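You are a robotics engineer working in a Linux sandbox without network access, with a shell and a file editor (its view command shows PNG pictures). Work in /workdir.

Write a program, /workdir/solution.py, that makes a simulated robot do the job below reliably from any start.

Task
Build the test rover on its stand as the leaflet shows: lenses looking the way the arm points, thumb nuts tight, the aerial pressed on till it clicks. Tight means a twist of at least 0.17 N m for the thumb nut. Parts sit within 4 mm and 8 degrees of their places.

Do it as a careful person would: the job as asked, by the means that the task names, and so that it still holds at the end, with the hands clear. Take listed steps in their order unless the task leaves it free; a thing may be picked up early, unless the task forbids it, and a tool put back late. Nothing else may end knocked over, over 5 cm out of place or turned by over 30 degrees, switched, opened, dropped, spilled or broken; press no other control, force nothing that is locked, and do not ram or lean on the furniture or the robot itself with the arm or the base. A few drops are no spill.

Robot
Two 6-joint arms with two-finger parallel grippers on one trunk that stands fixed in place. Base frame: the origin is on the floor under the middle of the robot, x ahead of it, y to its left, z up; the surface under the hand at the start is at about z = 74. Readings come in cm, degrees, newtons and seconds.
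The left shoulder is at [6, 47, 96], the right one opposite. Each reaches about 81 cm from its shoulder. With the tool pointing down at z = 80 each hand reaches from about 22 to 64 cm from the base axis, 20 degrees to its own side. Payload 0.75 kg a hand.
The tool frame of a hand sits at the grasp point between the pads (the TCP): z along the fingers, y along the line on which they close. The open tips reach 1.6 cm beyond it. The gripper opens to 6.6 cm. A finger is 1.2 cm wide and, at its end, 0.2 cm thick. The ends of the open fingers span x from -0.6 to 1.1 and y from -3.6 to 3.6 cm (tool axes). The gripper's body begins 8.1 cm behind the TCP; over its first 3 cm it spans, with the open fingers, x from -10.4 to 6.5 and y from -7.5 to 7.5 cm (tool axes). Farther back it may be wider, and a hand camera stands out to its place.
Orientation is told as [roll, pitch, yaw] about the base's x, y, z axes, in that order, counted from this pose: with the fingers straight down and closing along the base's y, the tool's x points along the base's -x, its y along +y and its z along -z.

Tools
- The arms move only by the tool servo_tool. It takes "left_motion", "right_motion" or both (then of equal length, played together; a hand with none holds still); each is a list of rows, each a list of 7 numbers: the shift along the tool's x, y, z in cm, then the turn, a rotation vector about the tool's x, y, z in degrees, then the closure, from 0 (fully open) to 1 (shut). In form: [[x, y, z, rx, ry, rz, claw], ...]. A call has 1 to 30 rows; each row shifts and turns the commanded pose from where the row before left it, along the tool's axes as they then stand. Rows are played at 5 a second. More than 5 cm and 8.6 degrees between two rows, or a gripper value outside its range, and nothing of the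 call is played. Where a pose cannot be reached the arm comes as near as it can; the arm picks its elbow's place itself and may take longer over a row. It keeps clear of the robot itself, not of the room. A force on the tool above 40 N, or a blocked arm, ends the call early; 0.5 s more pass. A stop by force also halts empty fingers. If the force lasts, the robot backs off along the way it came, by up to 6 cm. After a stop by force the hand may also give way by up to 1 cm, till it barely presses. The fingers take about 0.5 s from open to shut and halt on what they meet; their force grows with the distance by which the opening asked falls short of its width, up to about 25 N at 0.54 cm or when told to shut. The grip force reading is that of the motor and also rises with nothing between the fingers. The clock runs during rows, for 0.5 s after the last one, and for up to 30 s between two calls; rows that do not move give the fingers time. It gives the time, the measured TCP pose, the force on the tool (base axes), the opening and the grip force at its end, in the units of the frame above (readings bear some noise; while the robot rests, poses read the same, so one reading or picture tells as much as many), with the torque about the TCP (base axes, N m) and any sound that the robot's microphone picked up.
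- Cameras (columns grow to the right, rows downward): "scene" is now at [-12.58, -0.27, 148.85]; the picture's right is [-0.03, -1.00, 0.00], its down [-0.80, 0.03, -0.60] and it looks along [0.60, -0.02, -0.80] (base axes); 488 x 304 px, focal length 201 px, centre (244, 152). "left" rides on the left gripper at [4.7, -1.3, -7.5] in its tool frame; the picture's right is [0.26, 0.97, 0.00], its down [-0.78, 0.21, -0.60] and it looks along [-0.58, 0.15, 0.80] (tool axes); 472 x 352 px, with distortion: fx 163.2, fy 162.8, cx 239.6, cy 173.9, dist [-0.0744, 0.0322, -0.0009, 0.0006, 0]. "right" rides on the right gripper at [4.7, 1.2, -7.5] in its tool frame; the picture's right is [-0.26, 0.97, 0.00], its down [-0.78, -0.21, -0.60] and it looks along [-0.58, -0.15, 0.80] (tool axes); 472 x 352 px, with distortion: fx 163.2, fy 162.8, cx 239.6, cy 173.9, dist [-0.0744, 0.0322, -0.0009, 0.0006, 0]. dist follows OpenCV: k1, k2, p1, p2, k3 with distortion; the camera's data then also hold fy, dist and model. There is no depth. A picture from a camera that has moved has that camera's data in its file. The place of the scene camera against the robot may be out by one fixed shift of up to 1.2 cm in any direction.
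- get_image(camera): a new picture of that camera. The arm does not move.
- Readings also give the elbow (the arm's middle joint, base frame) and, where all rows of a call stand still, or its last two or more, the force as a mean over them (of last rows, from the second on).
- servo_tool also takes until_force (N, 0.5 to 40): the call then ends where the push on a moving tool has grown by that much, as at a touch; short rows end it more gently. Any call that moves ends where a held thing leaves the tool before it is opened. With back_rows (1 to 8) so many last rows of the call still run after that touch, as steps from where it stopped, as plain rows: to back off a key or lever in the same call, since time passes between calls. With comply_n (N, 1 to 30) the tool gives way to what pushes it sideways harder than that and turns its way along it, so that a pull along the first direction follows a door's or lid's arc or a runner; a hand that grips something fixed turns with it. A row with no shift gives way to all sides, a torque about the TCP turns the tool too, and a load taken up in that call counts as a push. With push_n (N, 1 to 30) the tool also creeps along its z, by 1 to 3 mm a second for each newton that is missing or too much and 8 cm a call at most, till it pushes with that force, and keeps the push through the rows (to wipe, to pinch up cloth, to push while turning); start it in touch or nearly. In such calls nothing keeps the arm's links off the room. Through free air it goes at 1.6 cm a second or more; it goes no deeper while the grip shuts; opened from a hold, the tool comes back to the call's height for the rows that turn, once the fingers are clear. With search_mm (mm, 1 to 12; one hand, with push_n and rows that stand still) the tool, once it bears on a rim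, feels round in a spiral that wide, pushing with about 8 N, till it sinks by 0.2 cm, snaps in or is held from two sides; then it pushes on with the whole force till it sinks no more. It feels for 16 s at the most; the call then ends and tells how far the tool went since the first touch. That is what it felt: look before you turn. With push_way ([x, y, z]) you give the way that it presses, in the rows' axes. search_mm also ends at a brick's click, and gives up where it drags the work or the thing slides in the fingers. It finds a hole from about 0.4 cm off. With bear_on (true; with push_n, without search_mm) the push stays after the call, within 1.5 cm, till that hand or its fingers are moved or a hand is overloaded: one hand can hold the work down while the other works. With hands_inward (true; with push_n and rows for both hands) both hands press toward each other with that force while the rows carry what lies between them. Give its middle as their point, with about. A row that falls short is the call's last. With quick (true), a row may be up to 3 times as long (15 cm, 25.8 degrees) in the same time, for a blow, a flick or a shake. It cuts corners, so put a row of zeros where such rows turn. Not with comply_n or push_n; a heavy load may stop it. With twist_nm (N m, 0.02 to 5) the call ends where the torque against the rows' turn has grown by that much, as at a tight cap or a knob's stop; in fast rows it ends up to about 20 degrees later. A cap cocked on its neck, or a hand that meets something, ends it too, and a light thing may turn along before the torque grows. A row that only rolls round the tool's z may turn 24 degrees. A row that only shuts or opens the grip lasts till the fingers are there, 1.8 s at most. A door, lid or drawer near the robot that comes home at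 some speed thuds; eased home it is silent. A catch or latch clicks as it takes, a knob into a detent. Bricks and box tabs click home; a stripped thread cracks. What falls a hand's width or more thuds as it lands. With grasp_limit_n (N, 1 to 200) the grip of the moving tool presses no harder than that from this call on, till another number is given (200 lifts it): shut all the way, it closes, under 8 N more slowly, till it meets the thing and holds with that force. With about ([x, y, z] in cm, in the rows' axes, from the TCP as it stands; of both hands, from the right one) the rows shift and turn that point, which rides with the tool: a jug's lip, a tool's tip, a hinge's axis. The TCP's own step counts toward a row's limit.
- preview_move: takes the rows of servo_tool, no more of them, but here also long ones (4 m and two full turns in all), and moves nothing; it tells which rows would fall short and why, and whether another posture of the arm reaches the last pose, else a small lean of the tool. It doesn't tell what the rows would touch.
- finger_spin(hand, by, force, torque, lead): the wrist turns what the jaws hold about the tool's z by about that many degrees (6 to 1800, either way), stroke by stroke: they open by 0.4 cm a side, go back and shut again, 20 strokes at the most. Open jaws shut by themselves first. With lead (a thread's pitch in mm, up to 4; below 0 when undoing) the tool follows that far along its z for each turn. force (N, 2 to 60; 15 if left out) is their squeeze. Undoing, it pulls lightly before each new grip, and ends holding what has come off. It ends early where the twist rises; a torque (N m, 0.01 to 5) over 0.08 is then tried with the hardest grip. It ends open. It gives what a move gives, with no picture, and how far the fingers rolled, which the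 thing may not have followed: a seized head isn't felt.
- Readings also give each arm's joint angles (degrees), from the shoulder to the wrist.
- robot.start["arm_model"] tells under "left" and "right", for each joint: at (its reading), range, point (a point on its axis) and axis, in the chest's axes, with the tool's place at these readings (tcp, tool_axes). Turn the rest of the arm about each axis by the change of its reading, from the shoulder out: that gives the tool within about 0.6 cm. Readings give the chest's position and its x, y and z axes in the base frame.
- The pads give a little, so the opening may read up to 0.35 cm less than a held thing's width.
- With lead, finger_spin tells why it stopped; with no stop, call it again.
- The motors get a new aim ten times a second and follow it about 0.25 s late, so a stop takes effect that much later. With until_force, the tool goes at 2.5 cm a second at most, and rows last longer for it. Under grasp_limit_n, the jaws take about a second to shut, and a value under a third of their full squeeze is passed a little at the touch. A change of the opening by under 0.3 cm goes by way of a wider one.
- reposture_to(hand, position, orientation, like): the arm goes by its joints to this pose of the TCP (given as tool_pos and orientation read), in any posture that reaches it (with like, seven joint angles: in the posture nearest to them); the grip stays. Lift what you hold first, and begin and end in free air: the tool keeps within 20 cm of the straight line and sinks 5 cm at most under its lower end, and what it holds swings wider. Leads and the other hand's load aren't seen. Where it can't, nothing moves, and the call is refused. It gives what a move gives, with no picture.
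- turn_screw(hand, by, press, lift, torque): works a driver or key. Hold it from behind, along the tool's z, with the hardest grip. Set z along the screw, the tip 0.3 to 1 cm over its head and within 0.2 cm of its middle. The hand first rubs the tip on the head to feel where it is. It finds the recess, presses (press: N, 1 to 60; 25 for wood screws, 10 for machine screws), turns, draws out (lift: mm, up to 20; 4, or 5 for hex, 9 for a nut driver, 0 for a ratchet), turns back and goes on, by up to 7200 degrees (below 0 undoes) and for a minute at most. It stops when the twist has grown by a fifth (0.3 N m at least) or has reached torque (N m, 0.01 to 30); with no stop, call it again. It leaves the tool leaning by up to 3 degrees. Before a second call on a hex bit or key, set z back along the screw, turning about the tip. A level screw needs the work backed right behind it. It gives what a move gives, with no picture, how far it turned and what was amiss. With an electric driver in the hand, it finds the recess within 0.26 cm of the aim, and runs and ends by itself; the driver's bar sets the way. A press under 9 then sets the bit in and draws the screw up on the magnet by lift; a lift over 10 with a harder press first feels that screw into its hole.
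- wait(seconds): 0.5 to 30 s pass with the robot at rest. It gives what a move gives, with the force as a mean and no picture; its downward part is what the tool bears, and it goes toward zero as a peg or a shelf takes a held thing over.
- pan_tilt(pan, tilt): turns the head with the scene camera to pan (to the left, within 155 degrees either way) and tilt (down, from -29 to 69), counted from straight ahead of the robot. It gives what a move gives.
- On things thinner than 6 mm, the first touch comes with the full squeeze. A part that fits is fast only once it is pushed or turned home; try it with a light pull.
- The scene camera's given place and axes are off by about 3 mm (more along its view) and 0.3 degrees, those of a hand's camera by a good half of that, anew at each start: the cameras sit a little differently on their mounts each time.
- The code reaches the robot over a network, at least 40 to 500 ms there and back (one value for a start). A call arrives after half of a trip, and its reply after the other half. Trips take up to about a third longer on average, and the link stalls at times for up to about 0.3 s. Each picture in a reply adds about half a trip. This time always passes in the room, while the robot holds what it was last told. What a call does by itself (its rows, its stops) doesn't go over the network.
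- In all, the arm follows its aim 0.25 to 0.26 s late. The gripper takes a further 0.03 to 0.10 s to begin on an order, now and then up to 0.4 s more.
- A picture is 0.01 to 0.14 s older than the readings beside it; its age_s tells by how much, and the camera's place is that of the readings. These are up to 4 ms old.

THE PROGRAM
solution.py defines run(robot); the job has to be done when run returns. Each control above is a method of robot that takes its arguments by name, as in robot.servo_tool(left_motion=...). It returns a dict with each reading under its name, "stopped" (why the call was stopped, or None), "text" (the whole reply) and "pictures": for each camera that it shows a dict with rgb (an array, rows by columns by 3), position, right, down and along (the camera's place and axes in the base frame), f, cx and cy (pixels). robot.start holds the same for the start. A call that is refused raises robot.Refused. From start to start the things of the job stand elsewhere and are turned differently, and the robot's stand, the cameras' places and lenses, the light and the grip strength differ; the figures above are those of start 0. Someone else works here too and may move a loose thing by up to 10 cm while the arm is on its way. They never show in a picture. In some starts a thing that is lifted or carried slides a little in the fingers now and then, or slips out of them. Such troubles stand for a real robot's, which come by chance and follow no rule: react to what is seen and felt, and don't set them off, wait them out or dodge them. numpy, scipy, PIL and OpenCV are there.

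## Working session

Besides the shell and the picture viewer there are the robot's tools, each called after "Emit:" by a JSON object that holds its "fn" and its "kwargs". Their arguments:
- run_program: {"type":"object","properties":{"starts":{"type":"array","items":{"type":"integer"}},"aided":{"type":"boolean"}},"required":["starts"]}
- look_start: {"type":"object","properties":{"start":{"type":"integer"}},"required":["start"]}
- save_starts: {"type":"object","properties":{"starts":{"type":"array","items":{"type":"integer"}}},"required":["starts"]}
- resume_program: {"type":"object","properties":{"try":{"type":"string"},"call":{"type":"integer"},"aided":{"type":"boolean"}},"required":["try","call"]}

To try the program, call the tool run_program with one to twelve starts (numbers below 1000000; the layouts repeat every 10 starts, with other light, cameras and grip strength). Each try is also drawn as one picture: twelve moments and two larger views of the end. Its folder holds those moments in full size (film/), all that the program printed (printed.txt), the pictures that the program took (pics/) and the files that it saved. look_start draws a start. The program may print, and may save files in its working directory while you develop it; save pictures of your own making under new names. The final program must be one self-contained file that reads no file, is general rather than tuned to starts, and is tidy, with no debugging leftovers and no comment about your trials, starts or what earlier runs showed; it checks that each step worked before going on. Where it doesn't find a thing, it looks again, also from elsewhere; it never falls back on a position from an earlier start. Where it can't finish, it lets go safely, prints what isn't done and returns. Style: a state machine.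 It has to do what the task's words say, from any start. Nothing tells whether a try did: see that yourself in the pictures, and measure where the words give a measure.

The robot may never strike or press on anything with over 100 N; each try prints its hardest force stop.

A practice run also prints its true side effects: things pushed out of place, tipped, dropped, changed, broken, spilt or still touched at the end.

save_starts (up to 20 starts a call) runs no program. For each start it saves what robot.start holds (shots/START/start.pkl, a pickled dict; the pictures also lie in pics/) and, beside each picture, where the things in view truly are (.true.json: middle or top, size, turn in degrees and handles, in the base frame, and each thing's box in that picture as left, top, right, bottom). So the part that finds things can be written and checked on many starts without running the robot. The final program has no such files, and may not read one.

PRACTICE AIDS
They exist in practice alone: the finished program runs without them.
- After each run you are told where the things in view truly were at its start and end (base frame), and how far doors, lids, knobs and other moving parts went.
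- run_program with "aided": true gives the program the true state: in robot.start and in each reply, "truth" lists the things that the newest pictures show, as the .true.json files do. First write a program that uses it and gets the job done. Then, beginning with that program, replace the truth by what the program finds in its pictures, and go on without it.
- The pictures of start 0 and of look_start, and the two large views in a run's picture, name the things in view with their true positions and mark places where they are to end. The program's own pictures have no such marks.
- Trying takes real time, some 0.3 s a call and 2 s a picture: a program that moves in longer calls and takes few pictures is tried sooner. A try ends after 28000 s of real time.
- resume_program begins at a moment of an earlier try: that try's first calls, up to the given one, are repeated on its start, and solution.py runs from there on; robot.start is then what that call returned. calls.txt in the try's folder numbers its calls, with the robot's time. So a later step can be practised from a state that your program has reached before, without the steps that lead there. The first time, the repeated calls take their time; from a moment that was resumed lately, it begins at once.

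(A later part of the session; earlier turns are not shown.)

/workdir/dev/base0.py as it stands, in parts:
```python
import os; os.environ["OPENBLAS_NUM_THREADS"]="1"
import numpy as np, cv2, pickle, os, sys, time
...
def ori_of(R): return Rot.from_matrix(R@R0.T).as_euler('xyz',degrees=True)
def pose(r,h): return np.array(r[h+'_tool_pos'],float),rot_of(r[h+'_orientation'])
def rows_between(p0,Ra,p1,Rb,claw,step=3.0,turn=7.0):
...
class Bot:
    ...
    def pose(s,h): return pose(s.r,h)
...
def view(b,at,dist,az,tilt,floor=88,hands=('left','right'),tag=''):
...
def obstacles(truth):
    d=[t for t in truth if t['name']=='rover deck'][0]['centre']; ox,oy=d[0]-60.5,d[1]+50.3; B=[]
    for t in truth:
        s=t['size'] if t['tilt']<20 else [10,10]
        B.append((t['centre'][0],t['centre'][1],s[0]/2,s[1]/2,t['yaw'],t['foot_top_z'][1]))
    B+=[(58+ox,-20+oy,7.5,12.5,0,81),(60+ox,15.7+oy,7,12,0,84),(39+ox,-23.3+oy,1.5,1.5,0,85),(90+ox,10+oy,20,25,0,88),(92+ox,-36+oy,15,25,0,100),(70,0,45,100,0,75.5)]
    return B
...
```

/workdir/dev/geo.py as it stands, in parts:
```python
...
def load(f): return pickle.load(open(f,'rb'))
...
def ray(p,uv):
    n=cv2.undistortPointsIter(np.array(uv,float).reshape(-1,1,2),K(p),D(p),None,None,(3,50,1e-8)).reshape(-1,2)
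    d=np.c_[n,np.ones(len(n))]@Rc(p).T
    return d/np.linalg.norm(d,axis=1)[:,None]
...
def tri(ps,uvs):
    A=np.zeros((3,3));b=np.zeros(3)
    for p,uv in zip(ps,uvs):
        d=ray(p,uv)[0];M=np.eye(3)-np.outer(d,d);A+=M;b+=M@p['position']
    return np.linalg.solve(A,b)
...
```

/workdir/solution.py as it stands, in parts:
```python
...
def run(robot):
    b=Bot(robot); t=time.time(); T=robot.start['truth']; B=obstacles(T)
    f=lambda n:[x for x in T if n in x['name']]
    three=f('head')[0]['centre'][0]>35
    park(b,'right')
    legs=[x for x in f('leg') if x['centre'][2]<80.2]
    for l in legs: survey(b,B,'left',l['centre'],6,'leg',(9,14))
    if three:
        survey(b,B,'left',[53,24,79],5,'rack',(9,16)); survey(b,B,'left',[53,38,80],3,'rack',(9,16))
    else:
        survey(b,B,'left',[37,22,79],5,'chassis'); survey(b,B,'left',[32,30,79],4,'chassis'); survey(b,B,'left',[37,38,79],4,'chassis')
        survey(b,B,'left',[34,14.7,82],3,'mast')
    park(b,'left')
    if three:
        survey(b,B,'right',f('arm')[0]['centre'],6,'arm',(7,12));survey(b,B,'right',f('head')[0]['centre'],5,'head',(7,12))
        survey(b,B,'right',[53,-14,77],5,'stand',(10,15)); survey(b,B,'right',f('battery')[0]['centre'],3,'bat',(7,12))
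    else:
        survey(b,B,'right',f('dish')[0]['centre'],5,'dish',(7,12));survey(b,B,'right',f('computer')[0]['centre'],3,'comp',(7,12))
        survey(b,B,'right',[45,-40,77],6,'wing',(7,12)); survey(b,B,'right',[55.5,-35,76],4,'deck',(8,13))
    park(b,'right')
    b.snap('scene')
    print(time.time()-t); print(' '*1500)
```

View /workdir/tmp/a.png

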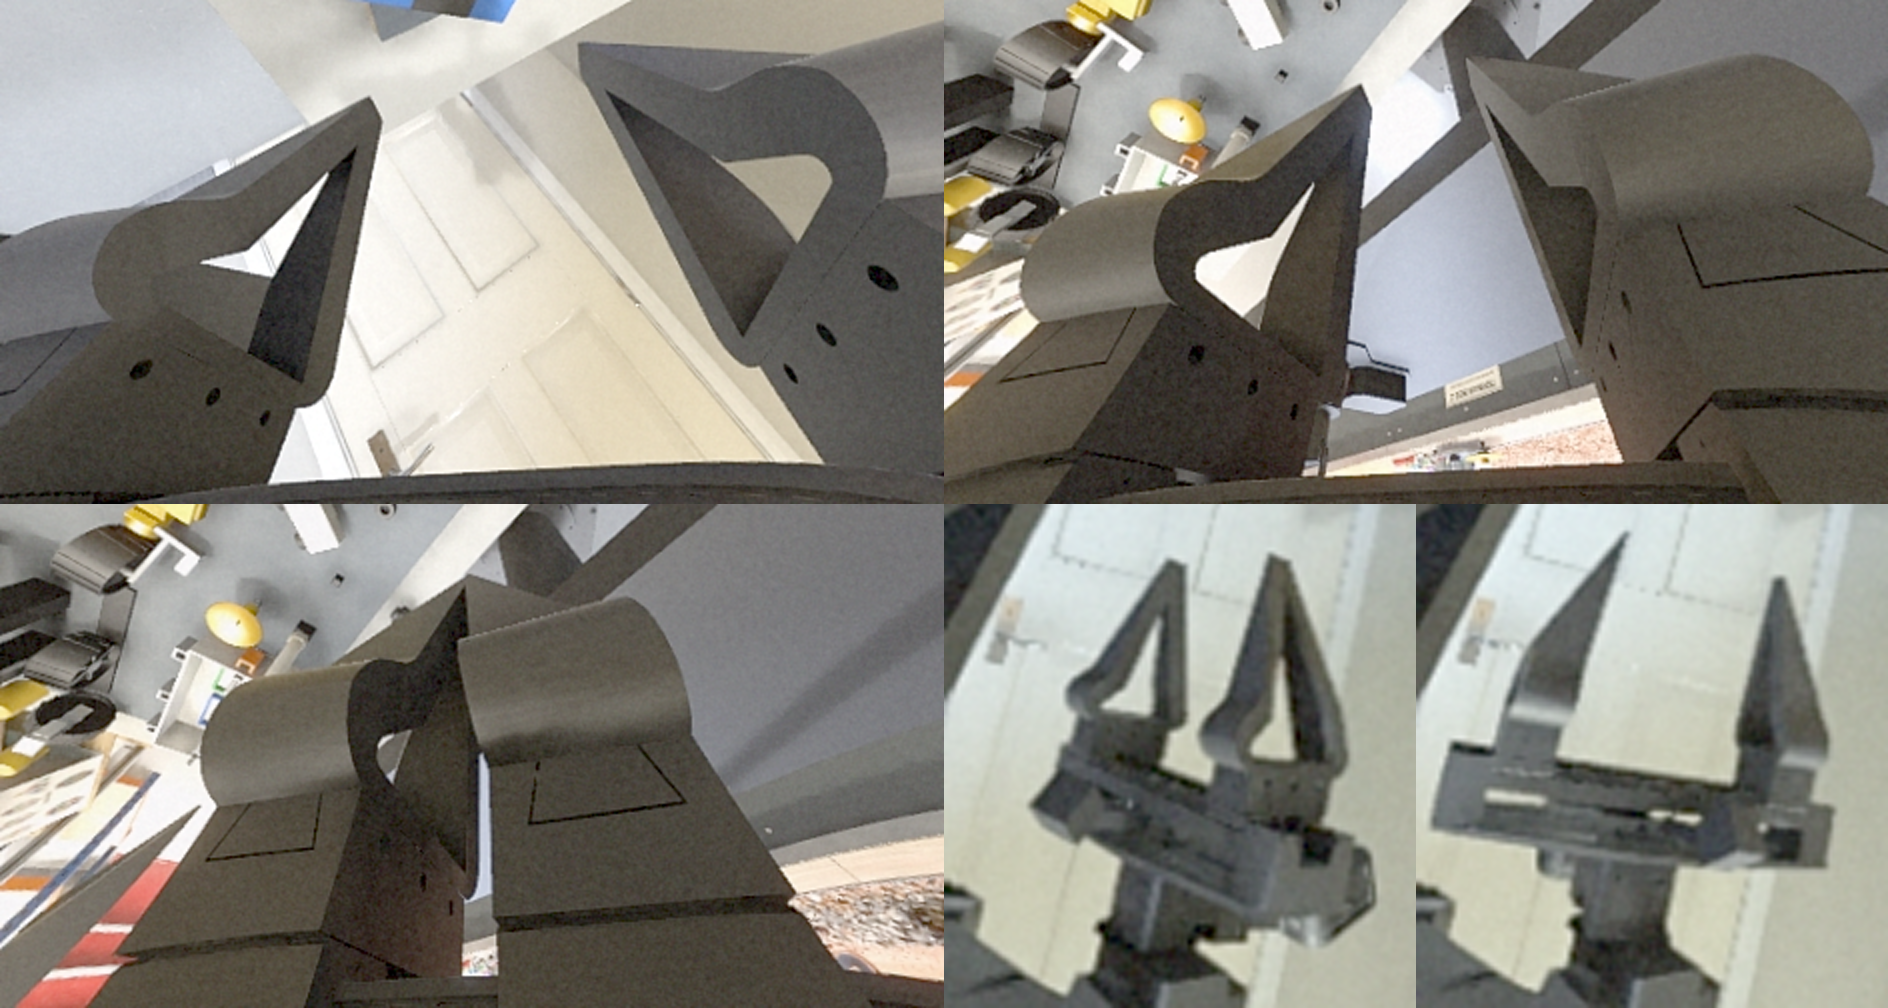

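```bash
cd /workdir; python3 - <<'E'
import sys,glob; sys.path.insert(0,'/workdir/dev')
from geo import *
from base0 import pose
np.set_printoptions(precision=2,suppress=True,linewidth=200)
def tp(i,run='009_start43',h='right'):
    d=load(glob.glob(f'/workdir/runs/{run}/v{i:03d}*.pkl')[0]); p=dict(d['pic']); t,R=pose(d['r'],h)
    p['position']=R.T@(p['position']-t)
    for k in('right','down','along'): p[k]=R.T@p[k]
    return p,d['r'][h+'_gripper_width']
def ony(p,uv,y):
    d=ray(p,uv);o=p['position']; return o+d*((y-o[1])/d[:,1])[:,None]
f=lambda P,ox=0,oy=0:[((u-ox+.5)/2-.5,100+(v-oy+.5)/2-.5) for u,v in P]
p,w=tp(3)
print(ony(p,f([(370,97),(381,120),(331,385),(298,408),(266,480),(245,190),(190,200),(130,212),(93,275),(112,320),(358,145),(302,381),(245,252)]),-w/2)[:,[0,2]].T)
print(ony(p,f([(580,43),(581,70),(722,345),(760,366),(824,462),(705,90),(740,75),(800,68),(880,140),(878,203),(607,90),(743,337),(725,162)]),w/2)[:,[0,2]].T)
p2,w2=tp(15);p3,w3=tp(18)
def sh(p,d): q=dict(p);q['position']=p['position']-[0,d,0];return q
for a,b in[((1040,320),(218,806)),((1075,205),(240,678)),((1022,275),(201,750))]:
    print(tri([sh(p2,-w2/2),p3],[f([a],944)[0],f([b],0,504)[0]]))
for a,b in[((1755,55),(625,598)),((1868,195),(692,735))]:
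    print(tri([sh(p2,w2/2),p3],[f([a],944)[0],f([b],0,504)[0]]))
for h,rr in(('left',range(1,20)),('right',range(30,46))):
    P=[tp(i,'010_start58',h)[0] for i in rr]
    print(h,[np.mean([p[k] for p in P],0).round(4).tolist() for k in('position','right','down','along')],np.std([p['position'] for p in P],0))
E
```

```text
[[ 0.84 -0.02 -1.64 -0.96 -0.86  2.1   2.61  2.99  2.75  2.29  0.38 -0.82  1.47]
 [ 1.59  1.54 -5.51 -6.03 -6.84 -3.89 -4.61 -5.15 -5.78 -6.03 -0.39 -5.68 -4.64]]
[[ 0.84 -0.1  -0.81 -0.11 -0.12  2.45  2.86  3.17  2.98  2.6   0.55 -0.09  1.86]
 [ 1.69  1.89 -5.77 -6.24 -6.95 -4.4  -4.88 -5.44 -6.07 -6.23 -0.74 -5.95 -4.95]]
[ 2.22 -2.42 -5.87]
[ 3.12 -2.08 -4.86]
[ 2.74 -2.45 -5.54]
[ 3.07  2.28 -4.86]
[ 2.24  2.49 -5.89]
left [[4.7049, -1.2338, -7.5457], [0.2542, 0.9671, 0.0004], [-0.7761, 0.2042, -0.5966], [-0.5771, 0.1514, 0.8025]] [0.04 0.04 0.03]
right [[4.6626, 1.2363, -7.6084], [-0.2578, 0.9662, 0.0008], [-0.7754, -0.2064, -0.5968], [-0.5765, -0.1545, 0.8024]] [0.02 0.05 0.04]
```

```bash
cd /workdir; mkdir -p src; cat > src/10_geometry.py <<'E'
"""Builds the test rover on its stand.

Every thing on the bench is described by boxes and rods. Pictures are matched against these
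models, which places the cameras and the parts in the frame of the bench (origin on the mat under
the middle of the stand). A state machine takes the leaflet's steps in their order: it finds the
part, plans grips and regrips, picks, fits and checks it. Lengths are in cm, angles in degrees.
"""
import os

os.environ.setdefault("OPENBLAS_NUM_THREADS", "1")

import itertools
from collections import namedtuple

import cv2
import numpy as np
from scipy.spatial.transform import Rotation

cv2.setNumThreads(1)

# ---------------------------------------------------------------- geometry

EX, EY, EZ = np.eye(3)
norm = np.linalg.norm


def unit(v):
    v = np.asarray(v, float)
    return v / np.maximum(norm(v, axis=-1, keepdims=True), 1e-12)


def frame(rotation=np.eye(3), position=(0, 0, 0)):
    """A 4 x 4 pose, or a stack of them."""
    rotation, position = np.asarray(rotation, float), np.asarray(position, float)
    pose = np.zeros(np.broadcast_shapes(rotation.shape[:-2], position.shape[:-1]) + (4, 4))
    pose[..., :3, :3], pose[..., :3, 3], pose[..., 3, 3] = rotation, position, 1
    return pose


def shift(x=0, y=0, z=0):
    return frame(position=(x, y, z))


def turn(axis, degrees):
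    vectors = np.multiply.outer(np.radians(degrees), axis)
    return frame(Rotation.from_rotvec(vectors).as_matrix())


def inverse(pose):
    back = np.swapaxes(pose[..., :3, :3], -1, -2)
    return frame(back, -(back @ pose[..., :3, 3:])[..., 0])


def carry(pose, points):
    """Points moved by a pose; a stack of poses gives a stack of point sets."""
    moved = np.asarray(points) @ np.swapaxes(pose[..., :3, :3], -1, -2)
    return moved + (pose[..., None, :3, 3] if np.ndim(points) > 1 else pose[..., :3, 3])


def screw(twist, pivot):
    """The motion that turns by twist[:3] (radians) about the pivot and shifts by twist[3:]."""
    rotation = Rotation.from_rotvec(twist[..., :3]).as_matrix()
    return frame(rotation, pivot + twist[..., 3:] - rotation @ pivot)


def twist_between(start, end, pivot):
    """The twist about the pivot that takes one pose to another."""
    motion = end @ inverse(start)
    return np.r_[Rotation.from_matrix(motion[:3, :3]).as_rotvec(), carry(motion, pivot) - pivot]


def angle_between(a, b):
    trace = (a[..., :3, :3] * b[..., :3, :3]).sum((-1, -2))
    return np.degrees(np.arccos(np.clip((trace - 1) / 2, -1, 1)))


def skew(v):
    return np.array([[0, -v[2], v[1]], [v[2], 0, -v[0]], [-v[1], v[0], 0.]])


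def spread(degrees, cm):
    """The covariance of a twist with these standard deviations."""
    return np.diag(np.r_[np.radians(degrees) * np.ones(3), np.multiply(cm, np.ones(3))] ** 2)

E
cat > src/20_shapes.py <<'E'

# ---------------------------------------------------------------- solids

(UNKNOWN, MAT, TABLE, WHITE, METAL, BLACK, GOLD, YELLOW, ORANGE, RED, GREEN, BLUE, NAVY,
 BROWN) = range(14)

# A box has its half sizes in `half`; a rod has its lower radius, upper radius and half length.
Solid = namedtuple("Solid", "round paint pose half")


def box(paint, x, y, z):
    """A box from ranges along x, y and z; a single number stands for a range about zero."""
    low, high = np.array([r if np.ndim(r) else (-r, r) for r in (x, y, z)], float).T
    return [Solid(False, paint, shift(*(low + high) / 2), abs(high - low) / 2)]


def rod(paint, radius, z, top=None):
    half = np.array([radius, radius if top is None else top, (z[1] - z[0]) / 2])
    return [Solid(True, paint, shift(z=(z[0] + z[1]) / 2), half)]


def walls(paint, x, y, thick, z):
    """Four walls round an opening; x and y are the outer half sizes."""
    return (box(paint, x, (y - thick, y), z) + box(paint, x, (-y, thick - y), z)
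            + box(paint, (x - thick, x), y - thick, z) + box(paint, (-x, thick - x), y - thick, z))


def put(pose, solids):
    return [s._replace(pose=pose @ s.pose) for s in solids]


def at(x, y, solids):
    return put(shift(x, y), solids)


class Shape:
    """A rigid set of solids, with points sampled along its edges and over its faces."""

    def __init__(self, solids, step=0.25):
        self.round = np.array([s.round for s in solids])
        self.paint = np.array([s.paint for s in solids])
        self.pose = np.array([s.pose for s in solids])
        self.half = np.array([s.half for s in solids])
        self.extent = self.half.copy()
        self.extent[self.round, :2] = self.half[self.round, :2].max(1, keepdims=True)
        self._sample_edges(step)
        self.low, self.high = self.edges.min(0), self.edges.max(0)
        self.middle = (self.low + self.high) / 2
        self.radius = norm(self.edges - self.middle, axis=1).max()

    def points(self, index, spots):
        """Places of spots that are given in their solids' own measure, from -1 to 1."""
        scale = self.half[index].copy()
        radius = (scale[:, 0] * (1 - spots[:, 2]) + scale[:, 1] * (1 + spots[:, 2])) / 2
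        scale[:, :2] = np.where(self.round[index, None], radius[:, None], scale[:, :2])
        return self.directions(index, spots * scale) + self.pose[index, :3, 3]

    def directions(self, index, vectors):
        return np.einsum("nij,nj->ni", self.pose[index, :3, :3], vectors)

    def distances(self, points):
        """Signed distances from each solid to each point."""
        local = carry(inverse(self.pose), points)
        gap = abs(local) - self.half[:, None]
        rods, half = local[self.round], self.half[self.round, None]
        up = np.clip(rods[..., 2] / half[..., 2], -1, 1)
        radius = (half[..., 0] * (1 - up) + half[..., 1] * (1 + up)) / 2
        slant = np.hypot(1, (half[..., 1] - half[..., 0]) / (2 * half[..., 2]))
        gap[self.round, :, 0] = (np.hypot(rods[..., 0], rods[..., 1]) - radius) / slant
        gap[self.round, :, 1] = -np.inf
        gap[self.round, :, 0] = np.maximum(
            gap[self.round, :, 0], np.hypot(rods[..., 0], rods[..., 1]) - half[..., :2].max(-1))
        return norm(np.maximum(gap, 0), axis=-1) + np.minimum(gap.max(-1), 0)

    def paint_at(self, points):
        distances = self.distances(points)
        return np.where(distances.min(0) < 0, self.paint[distances.argmin(0)], UNKNOWN)

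    def _sample_edges(self, step):
        found = []
        for i, half in enumerate(self.half):
            if self.round[i]:
                for end, radius in ((-1, half[0]), (1, half[1])):
                    around = np.linspace(0, 2 * np.pi, max(8, int(6.3 * radius / step)), False)
                    out = np.c_[np.cos(around), np.sin(around), 0 * around]
                    found.append((i, out + end * EZ, np.cross(EZ, out), out, end * EZ))
                continue
            for axis, a, b in itertools.product(range(3), (-1, 1), (-1, 1)):
                along, first, second = np.roll(np.eye(3), -axis, 0)
                count = int(2 * half[axis] / max(step, half[axis] / 50) + 0.3)
                spots = np.outer((2 * np.arange(count) + 1 - count) / max(count, 1), along)
                found.append((i, spots + a * first + b * second, along, a * first, b * second))
        index = np.concatenate([np.full(len(f[1]), f[0]) for f in found])
        line = np.concatenate([np.full(len(f[1]), n) for n, f in enumerate(found)])
        spots, along, first, second = (
            np.vstack([np.broadcast_to(f[k], f[1].shape) for f in found]) for k in range(1, 5))
        points = self.points(index, spots)
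        along, first, second = (self.directions(index, v) for v in (along, first, second))
        beside = [self.paint_at(points + 0.004 * v)
                  for v in (first - second, second - first, first + second)]
        flush = ((beside[0] == self.paint[index]) & (beside[1] == UNKNOWN)
                 | (beside[1] == self.paint[index]) & (beside[0] == UNKNOWN))
        keep = np.where(beside[2] == UNKNOWN, ~flush,
                        (beside[0] == UNKNOWN) | (beside[1] == UNKNOWN))
        self.edges, self.tangents, self.lines = points[keep], along[keep], line[keep]
        self.edge_solids, self.edge_spots = index[keep], spots[keep]
        counts = np.where(self.round, 2 * self.half[:, 2] / step + 0.3, 0).astype(int)
        self.flank_solids = np.repeat(np.arange(len(counts)), counts)
        self.flank_heights = np.concatenate([(2 * np.arange(n) + 1 - n) / max(n, 1) for n in counts])

    def outline(self, eye):
        """Edge points, with the flanks of the rods as seen from the eye: places, tangents, lines."""
        index = np.tile(self.flank_solids, 2)
        side = np.repeat([-1, 1], len(self.flank_solids))
        local, half = carry(inverse(self.pose), eye)[index], self.half[index]
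        slope = (half[:, 1] - half[:, 0]) / (2 * half[:, 2])
        ratio = (half[:, :2].mean(1) + slope * local[:, 2]) / (norm(local[:, :2], axis=1) + 1e-9)
        around = np.arctan2(local[:, 1], local[:, 0]) + side * np.arccos(np.clip(ratio, -1, 1))
        spots = np.c_[np.cos(around), np.sin(around), np.tile(self.flank_heights, 2)]
        along = self.directions(index, unit(np.c_[spots[:, :2] * slope[:, None], 0 * slope + 1]))
        seen = abs(ratio) < 1
        self.dev = np.r_[self.edge_solids, index[seen]], np.vstack([self.edge_spots, spots[seen]])  # DEV
        return (np.vstack([self.edges, self.points(index, spots)[seen]]),
                np.vstack([self.tangents, along[seen]]),
                np.r_[self.lines, (-2 * index - 1 - (side > 0))[seen]])


class Body:
    """A shape at a pose in the bench's frame."""

    def __init__(self, name, shape, pose):
        self.name, self.shape, self.pose = name, shape, pose

    @property
    def centre(self):
        return carry(self.pose, self.shape.middle)


class Scene:
    """The solids of some bodies, ready for casting rays from one eye."""

    def __init__(self, bodies, eye):
        def gather(field):
            return np.concatenate([getattr(b.shape, field) for b in bodies])

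        poses = np.concatenate([b.pose @ b.shape.pose for b in bodies])
        self.round, self.half, self.extent = gather("round"), gather("half"), gather("extent")
        self.paint = np.r_[gather("paint"), UNKNOWN]
        self.owner = np.r_[np.repeat(range(len(bodies)), [len(b.shape.half) for b in bodies]), -1]
        self.axes, self.eye = poses[:, :3, :3], carry(inverse(poses), eye)
        towards = poses[:, :3, 3] - eye
        room = (towards ** 2).sum(1) - (self.extent ** 2).sum(1)
        self.towards = towards.astype(np.float32)
        self.cone = np.where(room > 0, np.sqrt(abs(room)) - 1e-3, -np.inf).astype(np.float32)

    def cast(self, rays):
        """For unit rays: how far they go, and the solid that they meet (-1 for none)."""
        ray, solid = np.nonzero(rays.astype(np.float32) @ self.towards.T > self.cone)
        way = np.einsum("ni,nij->jn", rays[ray], self.axes[solid]) + 1e-12
        eye, extent = self.eye[solid].T, self.extent[solid].T
        middle, width = -eye / way, extent / abs(way)
        enter, leave = (middle - width).max(0), (middle + width).min(0)
        rods = np.flatnonzero(self.round[solid] & (enter < leave))
        (ex, ey, ez), (wx, wy, wz), half = eye[:, rods], way[:, rods], self.half[solid[rods]].T
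        slope = (half[1] - half[0]) / (2 * half[2])
        radius, growth = (half[0] + half[1]) / 2 + slope * ez, slope * wz
        a = wx * wx + wy * wy - growth * growth
        b = ex * wx + ey * wy - radius * growth
        c = ex * ex + ey * ey - radius * radius
        first, root = enter[rods], b * b - a * c
        flank = (-b - np.sqrt(abs(root))) / a
        flank = np.where((root > 0) & (flank > first), flank, np.inf)
        enter[rods] = np.where((a * first + 2 * b) * first + c < 0, first, flank)
        hits = np.flatnonzero((enter < leave) & (enter > 0))
        hits = hits[np.argsort(-enter[hits])]
        depth, met = np.full(len(rays), np.inf), np.full(len(rays), -1)
        depth[ray[hits]], met[ray[hits]] = enter[hits], solid[hits]
        return depth, met

E
cat > src/30_models.py <<'E'

# ---------------------------------------------------------------- models of the bench and the parts

def table_model():
    return (box(TABLE, (-27.0, 53), (-52.0, 53.0), (-4, -1))
            + box(BROWN, (-22.0, 12.0), 46.0, (-1, -0.2)) + box(MAT, (-22.0, 12.0), 46.0, (-0.2, 0)))


def stand_model():
    top = 4.0
    guide = (box(YELLOW, 1.0, (0, 0.3), (top - 0.4, top + 0.3))
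             + put(shift(0, 0, top + 0.3) @ turn(EX, -30.0), box(YELLOW, 1.0, (0, 0.2), (0, 0.8))))
    solids = box(YELLOW, 5.0, 11.0, (0, 1.0)) + box(YELLOW, 5.6, 9.2, (top - 0.4, top))
    for half_turn, side in itertools.product((0, 180), (-1, 1)):
        solids += put(turn(EZ, half_turn) @ shift(side * 3.4, 10.1),
                      guide + box(YELLOW, 0.8, (-1, 0), (top - 0.4, top)))
        solids += put(turn(EZ, half_turn + 90) @ shift(side * 4.0, 5.1), guide)
    for side in (-1, 1):
        solids += at(0, side * 6.0, rod(METAL, 1.2, (1, top - 0.2)))
    return solids


def rack_model():
    top = 8.2
    solids = box(BLACK, 1.7, 10.5, (6.2, top))
    for side in (-1, 1):
        solids += at(0, side * 5.0, box(BLACK, 1.0, 1.0, (0, 7)))
        solids += at(side * 4.8, 0, box(BLACK, 1.0, 10.5, (0, 0.4)))
        for place in (-8, 0, 8):
            solids += at(side * 0.8, place, rod(BLACK, 0.65, (7, top + 1 / 100)))
    return at(4, 32, solids)


def holders_model():
    solids = (at(-17, 16, walls(BLACK, 0.9, 0.9, 0.3, (0, 1.2)))
              + at(-17.0, 8.0, box(BLACK, 0.4, 0.4, (0, 1.0)))
              + at(-17.0, -1.0, rod(BLACK, 0.8, (0, 1.2)))
              + at(-17.0, -8.0, rod(RED, 0.7, (0, 0.6)))
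              + at(-17.0, -14.0, walls(BLACK, 0.85, 0.85, 0.3, (0, 3.2))))
    slot = at(-5.7, 0, walls(BLACK, 1.6, 0.7, 0.3, (0, 1.5)))
    return solids + at(0, -49 / 2, slot) + at(0, -39, slot)


def chassis_model():
    rim, floor = 4.4, 0.3
    solids = walls(WHITE, 10.0, 5.0, 0.3, (0, rim)) + box(WHITE, 49 / 5, 24 / 5, (0, floor))
    solids += at(-4.0, 0, walls(BLUE, 3.5, 2.2, 0.25, (floor, 1.0)))
    solids += at(4.2, 0, walls(GREEN, 3.0, 2.5, 0.25, (floor, 1.0)))
    solids += at(10.6, 0, walls(ORANGE, 0.8, 0.8, 0.25, (1.8, 3.6)))
    for side in (-1, 1):
        solids += at(side * 8.6, 0, rod(METAL, 0.4, (floor, 4.4)) + rod(METAL, 0.25, (4, 6.3)))
        for place in (-1, 0, 1):
            solids += at(place * 7.6, side * 5.55, walls(METAL, 0.8, 0.8, 0.25, (1.8, 3.6)))
    return solids


def leg_model():
    hub = shift(0, 0, -5.0) @ turn(EX, 90)
    return (box(METAL, 0.45, 0.45, (-1.6, 0)) + box(METAL, 0.6, (-7 / 2, 0.5), (0, 0.4))
            + at(0, -4.0, rod(GOLD, 1.0, (-0.9, 1.7))) + box(METAL, 0.5, (-2.2, -1.85), (-5.3, 0))
            + put(hub, rod(BLACK, 2.95, (2.7, 5.3)) + rod(METAL, 0.4, (2, 3))))


def battery_model():
    band = 1.1
    return (box(BLUE, (-3.1, -band), 1.8, (0, 3.0)) + box(BLUE, (band, 3.1), 1.8, (0, 3.0))
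            + box(BLACK, band, 1.8, (0, 3.0)))


def computer_model():
    solids = box(GREEN, 2.6, 2.1, (0, 2.4))
    for fin in range(-7, 8, 2):
        solids += at(fin * 0.32, 0, box(GREEN, 0.1, 1.9, (2, 3.0)))
    return solids


def arm_model():
    return (box(ORANGE, 0.45, 0.45, (-1.6, 0)) + box(ORANGE, 0.5, (-2, 0.45), (0, 0.6))
            + at(0, -2.1, rod(ORANGE, 0.9, (-0.7, 2.2))) + box(ORANGE, 0.45, (-6, -2), (0.8, 1.7))
            + at(0, -6.1, rod(BLACK, 0.85, (-1.0, 1.8)) + rod(METAL, 0.25, (-2.6, 0))))


def deck_model():
    top = 0.3
    solids = (box(METAL, 10, 6.0, (0, top)) + box(GOLD, 1.3, 1.1, (top, 2.6))
              + at(-5.0, 3.0, rod(WHITE, 0.8, (top, 1.5)) + rod(BLACK, 0.45, (top, 1.52)))
              + at(-5.0, -3.5, rod(RED, 0.4, (top, 1.1)))
              + at(5.0, -3.0, walls(WHITE, 0.95, 0.95, 0.3, (top, 1.6))))
    for side in (-1, 1):
        solids += at(0, side * 5.6, walls(BLUE, 1.6, 0.7, 0.3, (top, 1.5)))
        solids += at(side * 8.6, 0, rod(BLACK, 0.38, (1 / 10, top + 1 / 100)))
    return solids


def nut_model():
    return rod(BLACK, 1.0, (0, 1.2))


def wing_model():
    return (box(WHITE, 1.2, 0.3, (-7 / 5, 0)) + box(WHITE, 1.5, (-1.0, 1.0), (0, 1.6))
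            + put(shift(0, -1, 0.6) @ turn(EX, -1.0), box(NAVY, 6.0, (-6.0, 0.0), (-0.25, 0))))


def mast_model():
    return (box(WHITE, 0.55, 0.55, (0, 3 / 2)) + rod(WHITE, 0.85, (1.3, 1.6))
            + rod(WHITE, 0.65, (3 / 2, 10)) + rod(GOLD, 0.9, (9.8, 10.4))
            + box(METAL, 0.4, 0.4, (10, 11.6)))


def whip_model():
    shoulder = 1.6
    return (rod(RED, 0.7, (0, shoulder)) + rod(RED, 0.7, (shoulder, 2.0), 0.2)
            + rod(RED, 0.2, (1, 7.5)))


def dish_model():
    rim = 4.2
    return (rod(METAL, 0.4, (0, 2)) + rod(GOLD, 0.7, (1.2, 7 / 2))
            + rod(GOLD, 0.6, (3.2, rim), 2.5) + rod(METAL, 0.25, (4.5, 4.7)))


def head_model():
    solids = box(WHITE, 1.3, 2.7, (1.2, 3.4)) + walls(WHITE, 0.8, 0.8, 0.3, (0, 3 / 2))
    for side in (-1, 1):
        solids += put(shift(0, side * 1.6, 2.3) @ turn(EY, 90), rod(BLACK, 0.75, (1, 2.3)))
    return solids

E
cat > src/40_vision.py <<'E'

# ---------------------------------------------------------------- pictures

# Corners of the convex pieces of a finger in the tool's frame; y counts out from its inner face.
FINGER_PIECES = (
    [(-0.1, 0, 1.65), (0.85, 0, 1.65), (0.85, 0.15, 1.65), (-0.1, 0.15, 1.65), (-1.35, 0, -5.7),
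     (-1.35, 2.4, -5.7), (2.3, 0, -4.2), (2.3, 1.9, -4.2), (2.3, 0, -6), (2.3, 2.4, -6)],
    [(x, y, z) for x, z in ((2.3, -4.2), (3, -4.8), (3.1, -5.4), (2.4, -6)) for y in (0, 2.4)],
    [(x, y, z) for x in (-0.6, 2.3) for y in (0, 2.5) for z in (-6, -8.2)])


class View:
    """An undistorted picture, with the pose of its camera in the bench's frame."""

    def __init__(self, picture, pose):
        self.pose, self.focal = pose, picture["f"]
        self.middle = np.array([picture["cx"], picture["cy"]])
        rgb = np.ascontiguousarray(picture["rgb"], np.uint8)
        self.size = np.array(rgb.shape[1::-1])
        self.open = np.zeros(rgb.shape[:2], np.uint8)
        self.open[2:-2, 2:-2] = 1
        if "dist" in picture:
            ideal = np.array([[self.focal, 0, self.middle[0]], [0, self.focal, self.middle[1]], EZ])
            lens = ideal.copy()
            lens[1, 1] = picture["fy"]
            maps = cv2.initUndistortRectifyMap(lens, np.array(picture["dist"], float), None, ideal,
                                               rgb.shape[1::-1], cv2.CV_32FC1)
            rgb = cv2.remap(rgb, *maps, cv2.INTER_CUBIC, borderMode=cv2.BORDER_REPLICATE)
        self.rgb = rgb
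        self.tones = tones(rgb)

    @property
    def centre(self):
        return self.pose[:3, 3]

    def hide_fingers(self, mount, width, margin=2):
        """Marks what the hand itself covers; mount is the camera's pose in the tool's frame."""
        covered = np.zeros_like(self.open)
        for side, piece in itertools.product((-1, 1), FINGER_PIECES):
            local = carry(inverse(mount), (piece + EY * width / 2) * (1, side, 1))
            pixels = local[:, :2] / np.maximum(local[:, 2:], 0.2) * self.focal + self.middle
            cv2.fillConvexPoly(covered, cv2.convexHull(np.rint(pixels).astype(np.int32)), 1)
        covered[-35:] = 1
        disc = cv2.getStructuringElement(cv2.MORPH_ELLIPSE, (2 * margin + 1,) * 2)
        self.open &= 1 - cv2.dilate(covered, disc)

    def project(self, points):
        """Pixels and depths of points."""
        local = (points - self.centre) @ self.pose[:3, :3]
        depth = local[..., 2]
        return local[..., :2] / np.maximum(depth, 1e-3)[..., None] * self.focal + self.middle, depth

    def rays(self, pixels):
        flat = (np.asarray(pixels) - self.middle) / self.focal
        return unit(np.concatenate([flat, np.ones_like(flat[..., :1])], -1)) @ self.pose[:3, :3].T

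    def pick(self, image, pixels):
        """The image's values at the nearest pixels."""
        pixels = np.clip(pixels + 0.5, 0, self.size - 1).astype(int)
        return image[pixels[..., 1], pixels[..., 0]]

    def shows(self, pixels):
        return self.pick(self.open, pixels) > 0


def tones(rgb):
    """Brightness and two colour differences, in which dark things keep their contrast."""
    mix = np.array([[0.33, 0.34, 0.33], [1, -1, 0], [0.5, 0.5, -1]], np.float32)
    return ((np.asarray(rgb, np.float32) + 10) / 265) ** 0.7 @ mix.T


PAINT_TONES = tones([(128, 128, 128), (100, 110, 122), (175, 176, 172), (195, 195, 190),
                     (185, 187, 190), (42, 42, 43), (205, 165, 45), (205, 178, 45), (220, 110, 45),
                     (170, 35, 35), (45, 135, 60), (50, 90, 175), (35, 45, 105), (90, 75, 55)])


class Contour:
    """The visible model edges of some bodies in a view, and the picture's edges across them."""

    def __init__(self, view, bodies, scenery, reach, spacing=3):
        parts = []
        for n, body in enumerate(bodies):
            points, tangents, lines = body.shape.outline(carry(inverse(body.pose), view.centre))
            parts.append((np.full(len(lines), n), points, carry(body.pose, points),
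                          tangents @ body.pose[:3, :3].T, lines + 4096 * n + 2048))
        owner, local, points, tangents, lines = (np.concatenate(p) for p in zip(*parts))
        pixels, depth = view.project(points)
        keep = np.flatnonzero((depth > 1) & view.shows(pixels))
        along = view.project(points[keep] + 0.01 * tangents[keep])[0] - pixels[keep]
        across = unit(along[:, ::-1] * (1, -1))
        cell = np.where(abs(along[:, 0]) > abs(along[:, 1]), pixels[keep, 0] // spacing,
                        pixels[keep, 1] // spacing + 500) + 1000 * (along.sum(1) > 0)
        first = np.unique(lines[keep] * 2000 + cell, return_index=True)[1]
        keep, across = keep[first], across[first]
        scene = Scene(list(bodies) + [b for b in scenery if b not in bodies], view.centre)
        sight = points[keep] - view.centre
        seen = scene.cast(unit(sight))[0] > norm(sight, axis=1) - 0.06
        keep, across = keep[seen], across[seen]
        self.view, self.bodies, self.across = view, bodies, across
        self.owner, self.local, self.pixels = owner[keep], local[keep], pixels[keep]
        self.lines = np.unique(lines[keep], return_inverse=True)[1]
        self.paints = [scene.paint[scene.cast(view.rays(self.pixels + side * across))[1]]
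                       for side in (-1, 1)]
        self.dev = [np.concatenate([b.dev[k] for b in bodies])[keep] for k in (0, 1)] if hasattr(bodies[0], "dev") else None  # DEV
        self.steps = np.arange(-reach, reach + 0.1, 0.5)
        self.strength = self._strengths() if len(keep) else np.zeros((0, len(self.steps)))

    def _strengths(self):
        """How well each step across each edge looks like the edge that is expected there."""
        steps = np.r_[self.steps[0] - 0.5, self.steps, self.steps[-1] + 0.5]
        spots = (self.pixels[:, None] + steps[:, None] * self.across[:, None]).astype(np.float32)
        aside = (self.across[:, None, ::-1] * (1, -1)).astype(np.float32)
        profile = sum(cv2.remap(self.view.tones, spots + k * aside, None, cv2.INTER_CUBIC)
                      for k in (-1, 0, 1)) / 3
        change = profile[:, 2:] - profile[:, :-2]
        size = norm(change, axis=2)
        expected = PAINT_TONES[self.paints[1]] - PAINT_TONES[self.paints[0]]
        expected[(self.paints[0] == UNKNOWN) | (self.paints[1] == UNKNOWN)] = 0
        self.contrast = np.minimum(norm(expected, axis=1) / 0.2, 1)
        agreement = np.einsum("nsk,nk->ns", change, unit(expected)) / (size + 1e-6)
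        trust = 1 - self.contrast[:, None] * (1 - np.clip(agreement + 0.3, 0.02, 1))
        before, after = np.roll(size, 1, 1), np.roll(size, -1, 1)
        peak = (size > before) & (size >= after) & self.view.shows(spots[:, 1:-1])
        peak[:, [0, -1]] = False
        bend = np.minimum(before + after - 2 * size, -1e-6)
        self.places = self.steps + np.where(peak, 0.25 * (before - after) / bend, 0)
        return peak * trust * size ** 2 / (size ** 2 + 0.025 ** 2)

    def points(self):
        poses = np.array([b.pose for b in self.bodies])[self.owner]
        return np.einsum("nij,nj->ni", poses[:, :3, :3], self.local) + poses[:, :3, 3]

    def match(self, blur):
        """Edge points, their pixel errors and weights, and the pixels that they move for a cm."""
        points = self.points()
        pixels, depth = self.view.project(points)
        errors = self.places - ((pixels - self.pixels) * self.across).sum(1)[:, None]
        votes = self.strength * np.exp(-0.5 * (errors / blur) ** 2)
        total = votes.sum(1)
        slant = ((pixels - self.view.middle) * self.across).sum(1)
        pull = np.c_[self.across * self.view.focal, -slant] / np.maximum(depth, 1)[:, None]
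        self.support = total / (total + 0.3)
        crowd = 1 + np.bincount(self.lines)[self.lines] / 12
        weights = self.support * (0.4 + 0.6 * self.contrast) / crowd
        return points, (votes * errors).sum(1) / (total + 1e-9), weights, pull @ self.view.pose[:3, :3].T


def adjust(contours, priors, blurs):
    """Moves the views and bodies in priors (thing: pose, covariance) till the edges fit.

    Gives the covariance of each, as a twist about its centre.
    """
    slots = {thing: slice(6 * n, 6 * n + 6) for n, thing in enumerate(priors)}
    stiffness = {thing: np.linalg.inv(prior[1]) for thing, prior in priors.items()}
    for blur in blurs:
        matrix, vector = np.zeros((6 * len(slots),) * 2), np.zeros(6 * len(slots))
        for thing, slot in slots.items():
            matrix[slot, slot] = stiffness[thing]
            vector[slot] = stiffness[thing] @ twist_between(thing.pose, priors[thing][0], thing.centre)
        for contour in contours:
            points, errors, weights, pull = contour.match(blur)
            rows = np.zeros((len(points), len(vector)))
            movers = [(body, contour.owner == n, 1) for n, body in enumerate(contour.bodies)]
            for thing, own, sign in movers + [(contour.view, slice(None), -1)]:
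                if thing in slots:
                    lever = np.cross(points[own] - thing.centre, pull[own])
                    rows[own, slots[thing]] = sign * np.c_[lever, pull[own]]
            weighted = rows.T * weights / (0.7 * blur) ** 2
            matrix += weighted @ rows
            vector += weighted @ errors
        covariance = np.linalg.inv(matrix)
        for thing, slot in slots.items():
            thing.pose = screw(covariance[slot] @ vector, thing.centre) @ thing.pose
    return {thing: covariance[slot, slot] for thing, slot in slots.items()}

E
cat > dev/build.py <<'E'
import glob,sys,re
s=''.join(open(f).read() for f in sorted(glob.glob('/workdir/src/[0-9]*.py')))
open('/workdir/dev/rover.py','w').write(s)
E
cat > dev/dv.py <<'E'
import sys,glob,pickle,json,time; sys.path.insert(0,'/workdir/dev')
import build
from rover import *
import rover
np.set_printoptions(precision=2,suppress=True,linewidth=200)
R0=np.diag([-1.,1.,-1.])
def load(f): return pickle.load(open(f,'rb'))
def sheet(ims,cols,out='/workdir/tmp/a.png'):
    H=max(i.shape[0] for i in ims);W=max(i.shape[1] for i in ims)
    ims=[cv2.copyMakeBorder(i,0,H-i.shape[0],0,W-i.shape[1],0) for i in ims]
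    while len(ims)%cols: ims.append(np.zeros_like(ims[0]))
    cv2.imwrite(out,np.vstack([np.hstack(ims[i:i+cols]) for i in range(0,len(ims),cols)]))
def lab(im,t): cv2.putText(im,str(t),(5,18),0,0.55,(0,255,255),1); return im
def gam(im,g=0.75): return (255*(im/255.)**g).astype(np.uint8)
def campose(p):
    U,_,V=np.linalg.svd(np.array([p['right'],p['down'],p['along']]).T); return frame(U@V,p['position'])
def toolpose(r,h): return frame(Rotation.from_euler('xyz',r[h+'_orientation'],degrees=True).as_matrix()@R0,r[h+'_tool_pos'])
def truth_of(s):
    seen={}
    for c in ['scene','left','right']:
        for t in json.load(open(f'/workdir/shots/{s%10}/pics/000_{c}.true.json'))['things']: seen[(t['name'],tuple(t['centre']))]=t
    return list(seen.values())
def bench_of(s):
    d=[t for t in truth_of(s) if t['name']=='rover deck'][0]['centre']; return shift(d[0]-4.5,d[1]+34,75)
KIND={'rover chassis':'chassis','wheel leg':'leg','rover battery':'battery','rover computer':'computer','rover deck':'deck','solar wing':'wing','camera mast':'mast','camera head':'head','dish aerial':'dish','coring arm':'arm'}
def overlay(view,bodies,scenery=(),S=2,crop=None,dots=True):
    im=cv2.resize(gam(view.rgb[:,:,::-1]),None,fx=S,fy=S,interpolation=cv2.INTER_CUBIC)
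    if bodies and dots:
        c=Contour(view,bodies,scenery,3,spacing=2); 
        if len(c.pixels):
            c.match(0.8)
            for p,w in zip((c.pixels+.5)*S-.5,c.support): cv2.circle(im,tuple(np.rint(p*8).astype(int)),6,(0,255,0) if w>.5 else (255,0,255),-1,cv2.LINE_AA,3)
    if crop is not None:
        p,d=view.project(np.array(crop[0],float)); h=crop[1]*view.focal/d*S; p=(p+.5)*S; N=crop[2]
        im=cv2.warpAffine(im,np.array([[N/2/h,0,N/2-p[0]*N/2/h],[0,N/2/h,N/2-p[1]*N/2/h]]),(N,N))
    return im
E
cat > dev/sets.py <<'E'
from dv import *
FIX=['table','stand','rack','holders']
def shapes(): return {k[:-6]:Shape(v()) for k,v in vars(rover).items() if k.endswith('_model')}
def make(run,s,SH):
    B=bench_of(s); Bi=inverse(B); bodies=[Body(k,SH[k],np.eye(4)) for k in FIX]
    for t in truth_of(s):
        k=KIND[t['name']]; b=Body(k,SH[k],None)
        b.alts=[Bi@shift(*t['centre'])@turn(EZ,t['yaw']+y)@turn(EY,g*t['tilt'])@shift(*-SH[k].middle) for g in (1,-1) for y in ((0,180) if k=='leg' else range(0,360,10))] if t['tilt'] else None
        b.pose=Bi@shift(*t['centre'])@turn(EZ,t['yaw'])@shift(*-SH[k].middle); b.truth=t; bodies.append(b)
    bodies.append(Body('whip',SH['whip'],shift(-17,-8,.6)))
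    views=[]
    for f in sorted(glob.glob(f'/workdir/runs/{run}/v*.pkl')):
        d=load(f); C=campose(d['pic']); v=View(d['pic'],Bi@C); v.read=v.pose.copy(); v.name=f.split('/')[-1][1:-4]; v.r=d['r']; v.cam=d['cam']
        if d['cam']!='scene': v.hide_fingers(inverse(toolpose(d['r'],d['cam']))@C,d['r'][d['cam']+'_gripper_width'],6)
        views.append(v)
    return bodies,views
RUNS=[('007_start1',1),('010_start58',58),('010_start43',43)]
def coarse(v,bodies,scen):
    c=Contour(v,bodies,scen,26,spacing=7); P,e,w,pull=c.match(8)
    J=-np.cross(P-v.centre,pull); S=cv2.GaussianBlur(c.strength.astype(np.float32),(25,1),4)*10
    g=np.radians(np.arange(-7,7.1,1)); G=np.array(list(itertools.product(g,g,g)))
    i=np.clip(np.rint((G@J.T+26)*2).astype(int),0,S.shape[1]-1)
    sc=(np.log(np.minimum(S,1)+.2)[np.arange(len(P)),i]*(.2+c.contrast)).sum(1); v.pose=screw(np.r_[G[sc.argmax()],0,0,0],v.centre)@v.pose
if __name__=='__main__':
    SH=shapes(); out={}
    for run,s in RUNS:
        bodies,views=make(run,s,SH); sure=[b for b in bodies if getattr(b,'alts',None) is None]; t=time.time()
        for v in views:
            if v.cam!='scene': coarse(v,sure,sure)
            for reach,bl in((10,(4,4,3,3,2)),(6,(2,1.5,1.5,1,1))):
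                c=Contour(v,sure,sure,reach); adjust([c],{v:(v.read,spread(4,1))},bl)
            tw=twist_between(v.read,v.pose,v.read[:3,3]); v.q=c.support[c.contrast>.5].mean()
        print(run,(time.time()-t)/len(views),np.array([v.q for v in views]))
        for b in bodies:
            if b not in sure:
                vs=sorted([v for v in views if v.shows(v.project(b.centre)[0])],key=lambda v:norm(v.centre-b.centre))[:5]; sc=[]
                for T in b.alts:
                    b.pose=T; cs=[Contour(v,[b],sure,8) for v in vs]; [c.match(3) for c in cs]; sc.append(np.mean(np.concatenate([c.support[c.contrast>.5] for c in cs])))
                b.pose=b.alts[int(np.argmax(sc))]; print(b.name,max(sc),np.argmax(sc))
        out[run]=([b.pose for b in bodies],[v.pose for v in views])
        if s==58: sheet([lab(overlay(views[i],bodies,S=1.4),views[i].name) for i in (1,14,27,31,38,43)],3)
    pickle.dump(out,open('/workdir/tmp/poses.pkl','wb'))
E
cd dev; python3 sets.py
```

```text
007_start1 0.16457979495708758 [0.54 0.54 0.54 0.54 0.53 0.59 0.35 0.46 0.37 0.5  0.46 0.3  0.35 0.47 0.37 0.4  0.44 0.39 0.41 0.4  0.46 0.4  0.59 0.42 0.6  0.71]
arm 0.7226170248139792 10
010_start58 0.1524642325462179 [0.49 0.47 0.54 0.54 0.49 0.55 0.31 0.49 0.44 0.49 0.57 0.53 0.44 0.53 0.61 0.64 0.54 0.66 0.61 0.5  0.45 0.57 0.53 0.56 0.62 0.58 0.62 0.52 0.52 0.59 0.62 0.56 0.61 0.61 0.63 0.56 0.44 0.53 0.54
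 0.45 0.52 0.55 0.49 0.46 0.46 0.42 0.71]
arm 0.7435492658674903 6
010_start43 0.16561912298202514 [0.37 0.56 0.45 0.58 0.57 0.56 0.53 0.46 0.41 0.6  0.51 0.47 0.52 0.51 0.54 0.55 0.51 0.5  0.5  0.58 0.55 0.61 0.65 0.63 0.59 0.43 0.56 0.5  0.57 0.54 0.49 0.44 0.54 0.53 0.57 0.57 0.6  0.65 0.5
 0.71]
leg 0.7294682440554395 3
arm 0.7271254434253887 1
```

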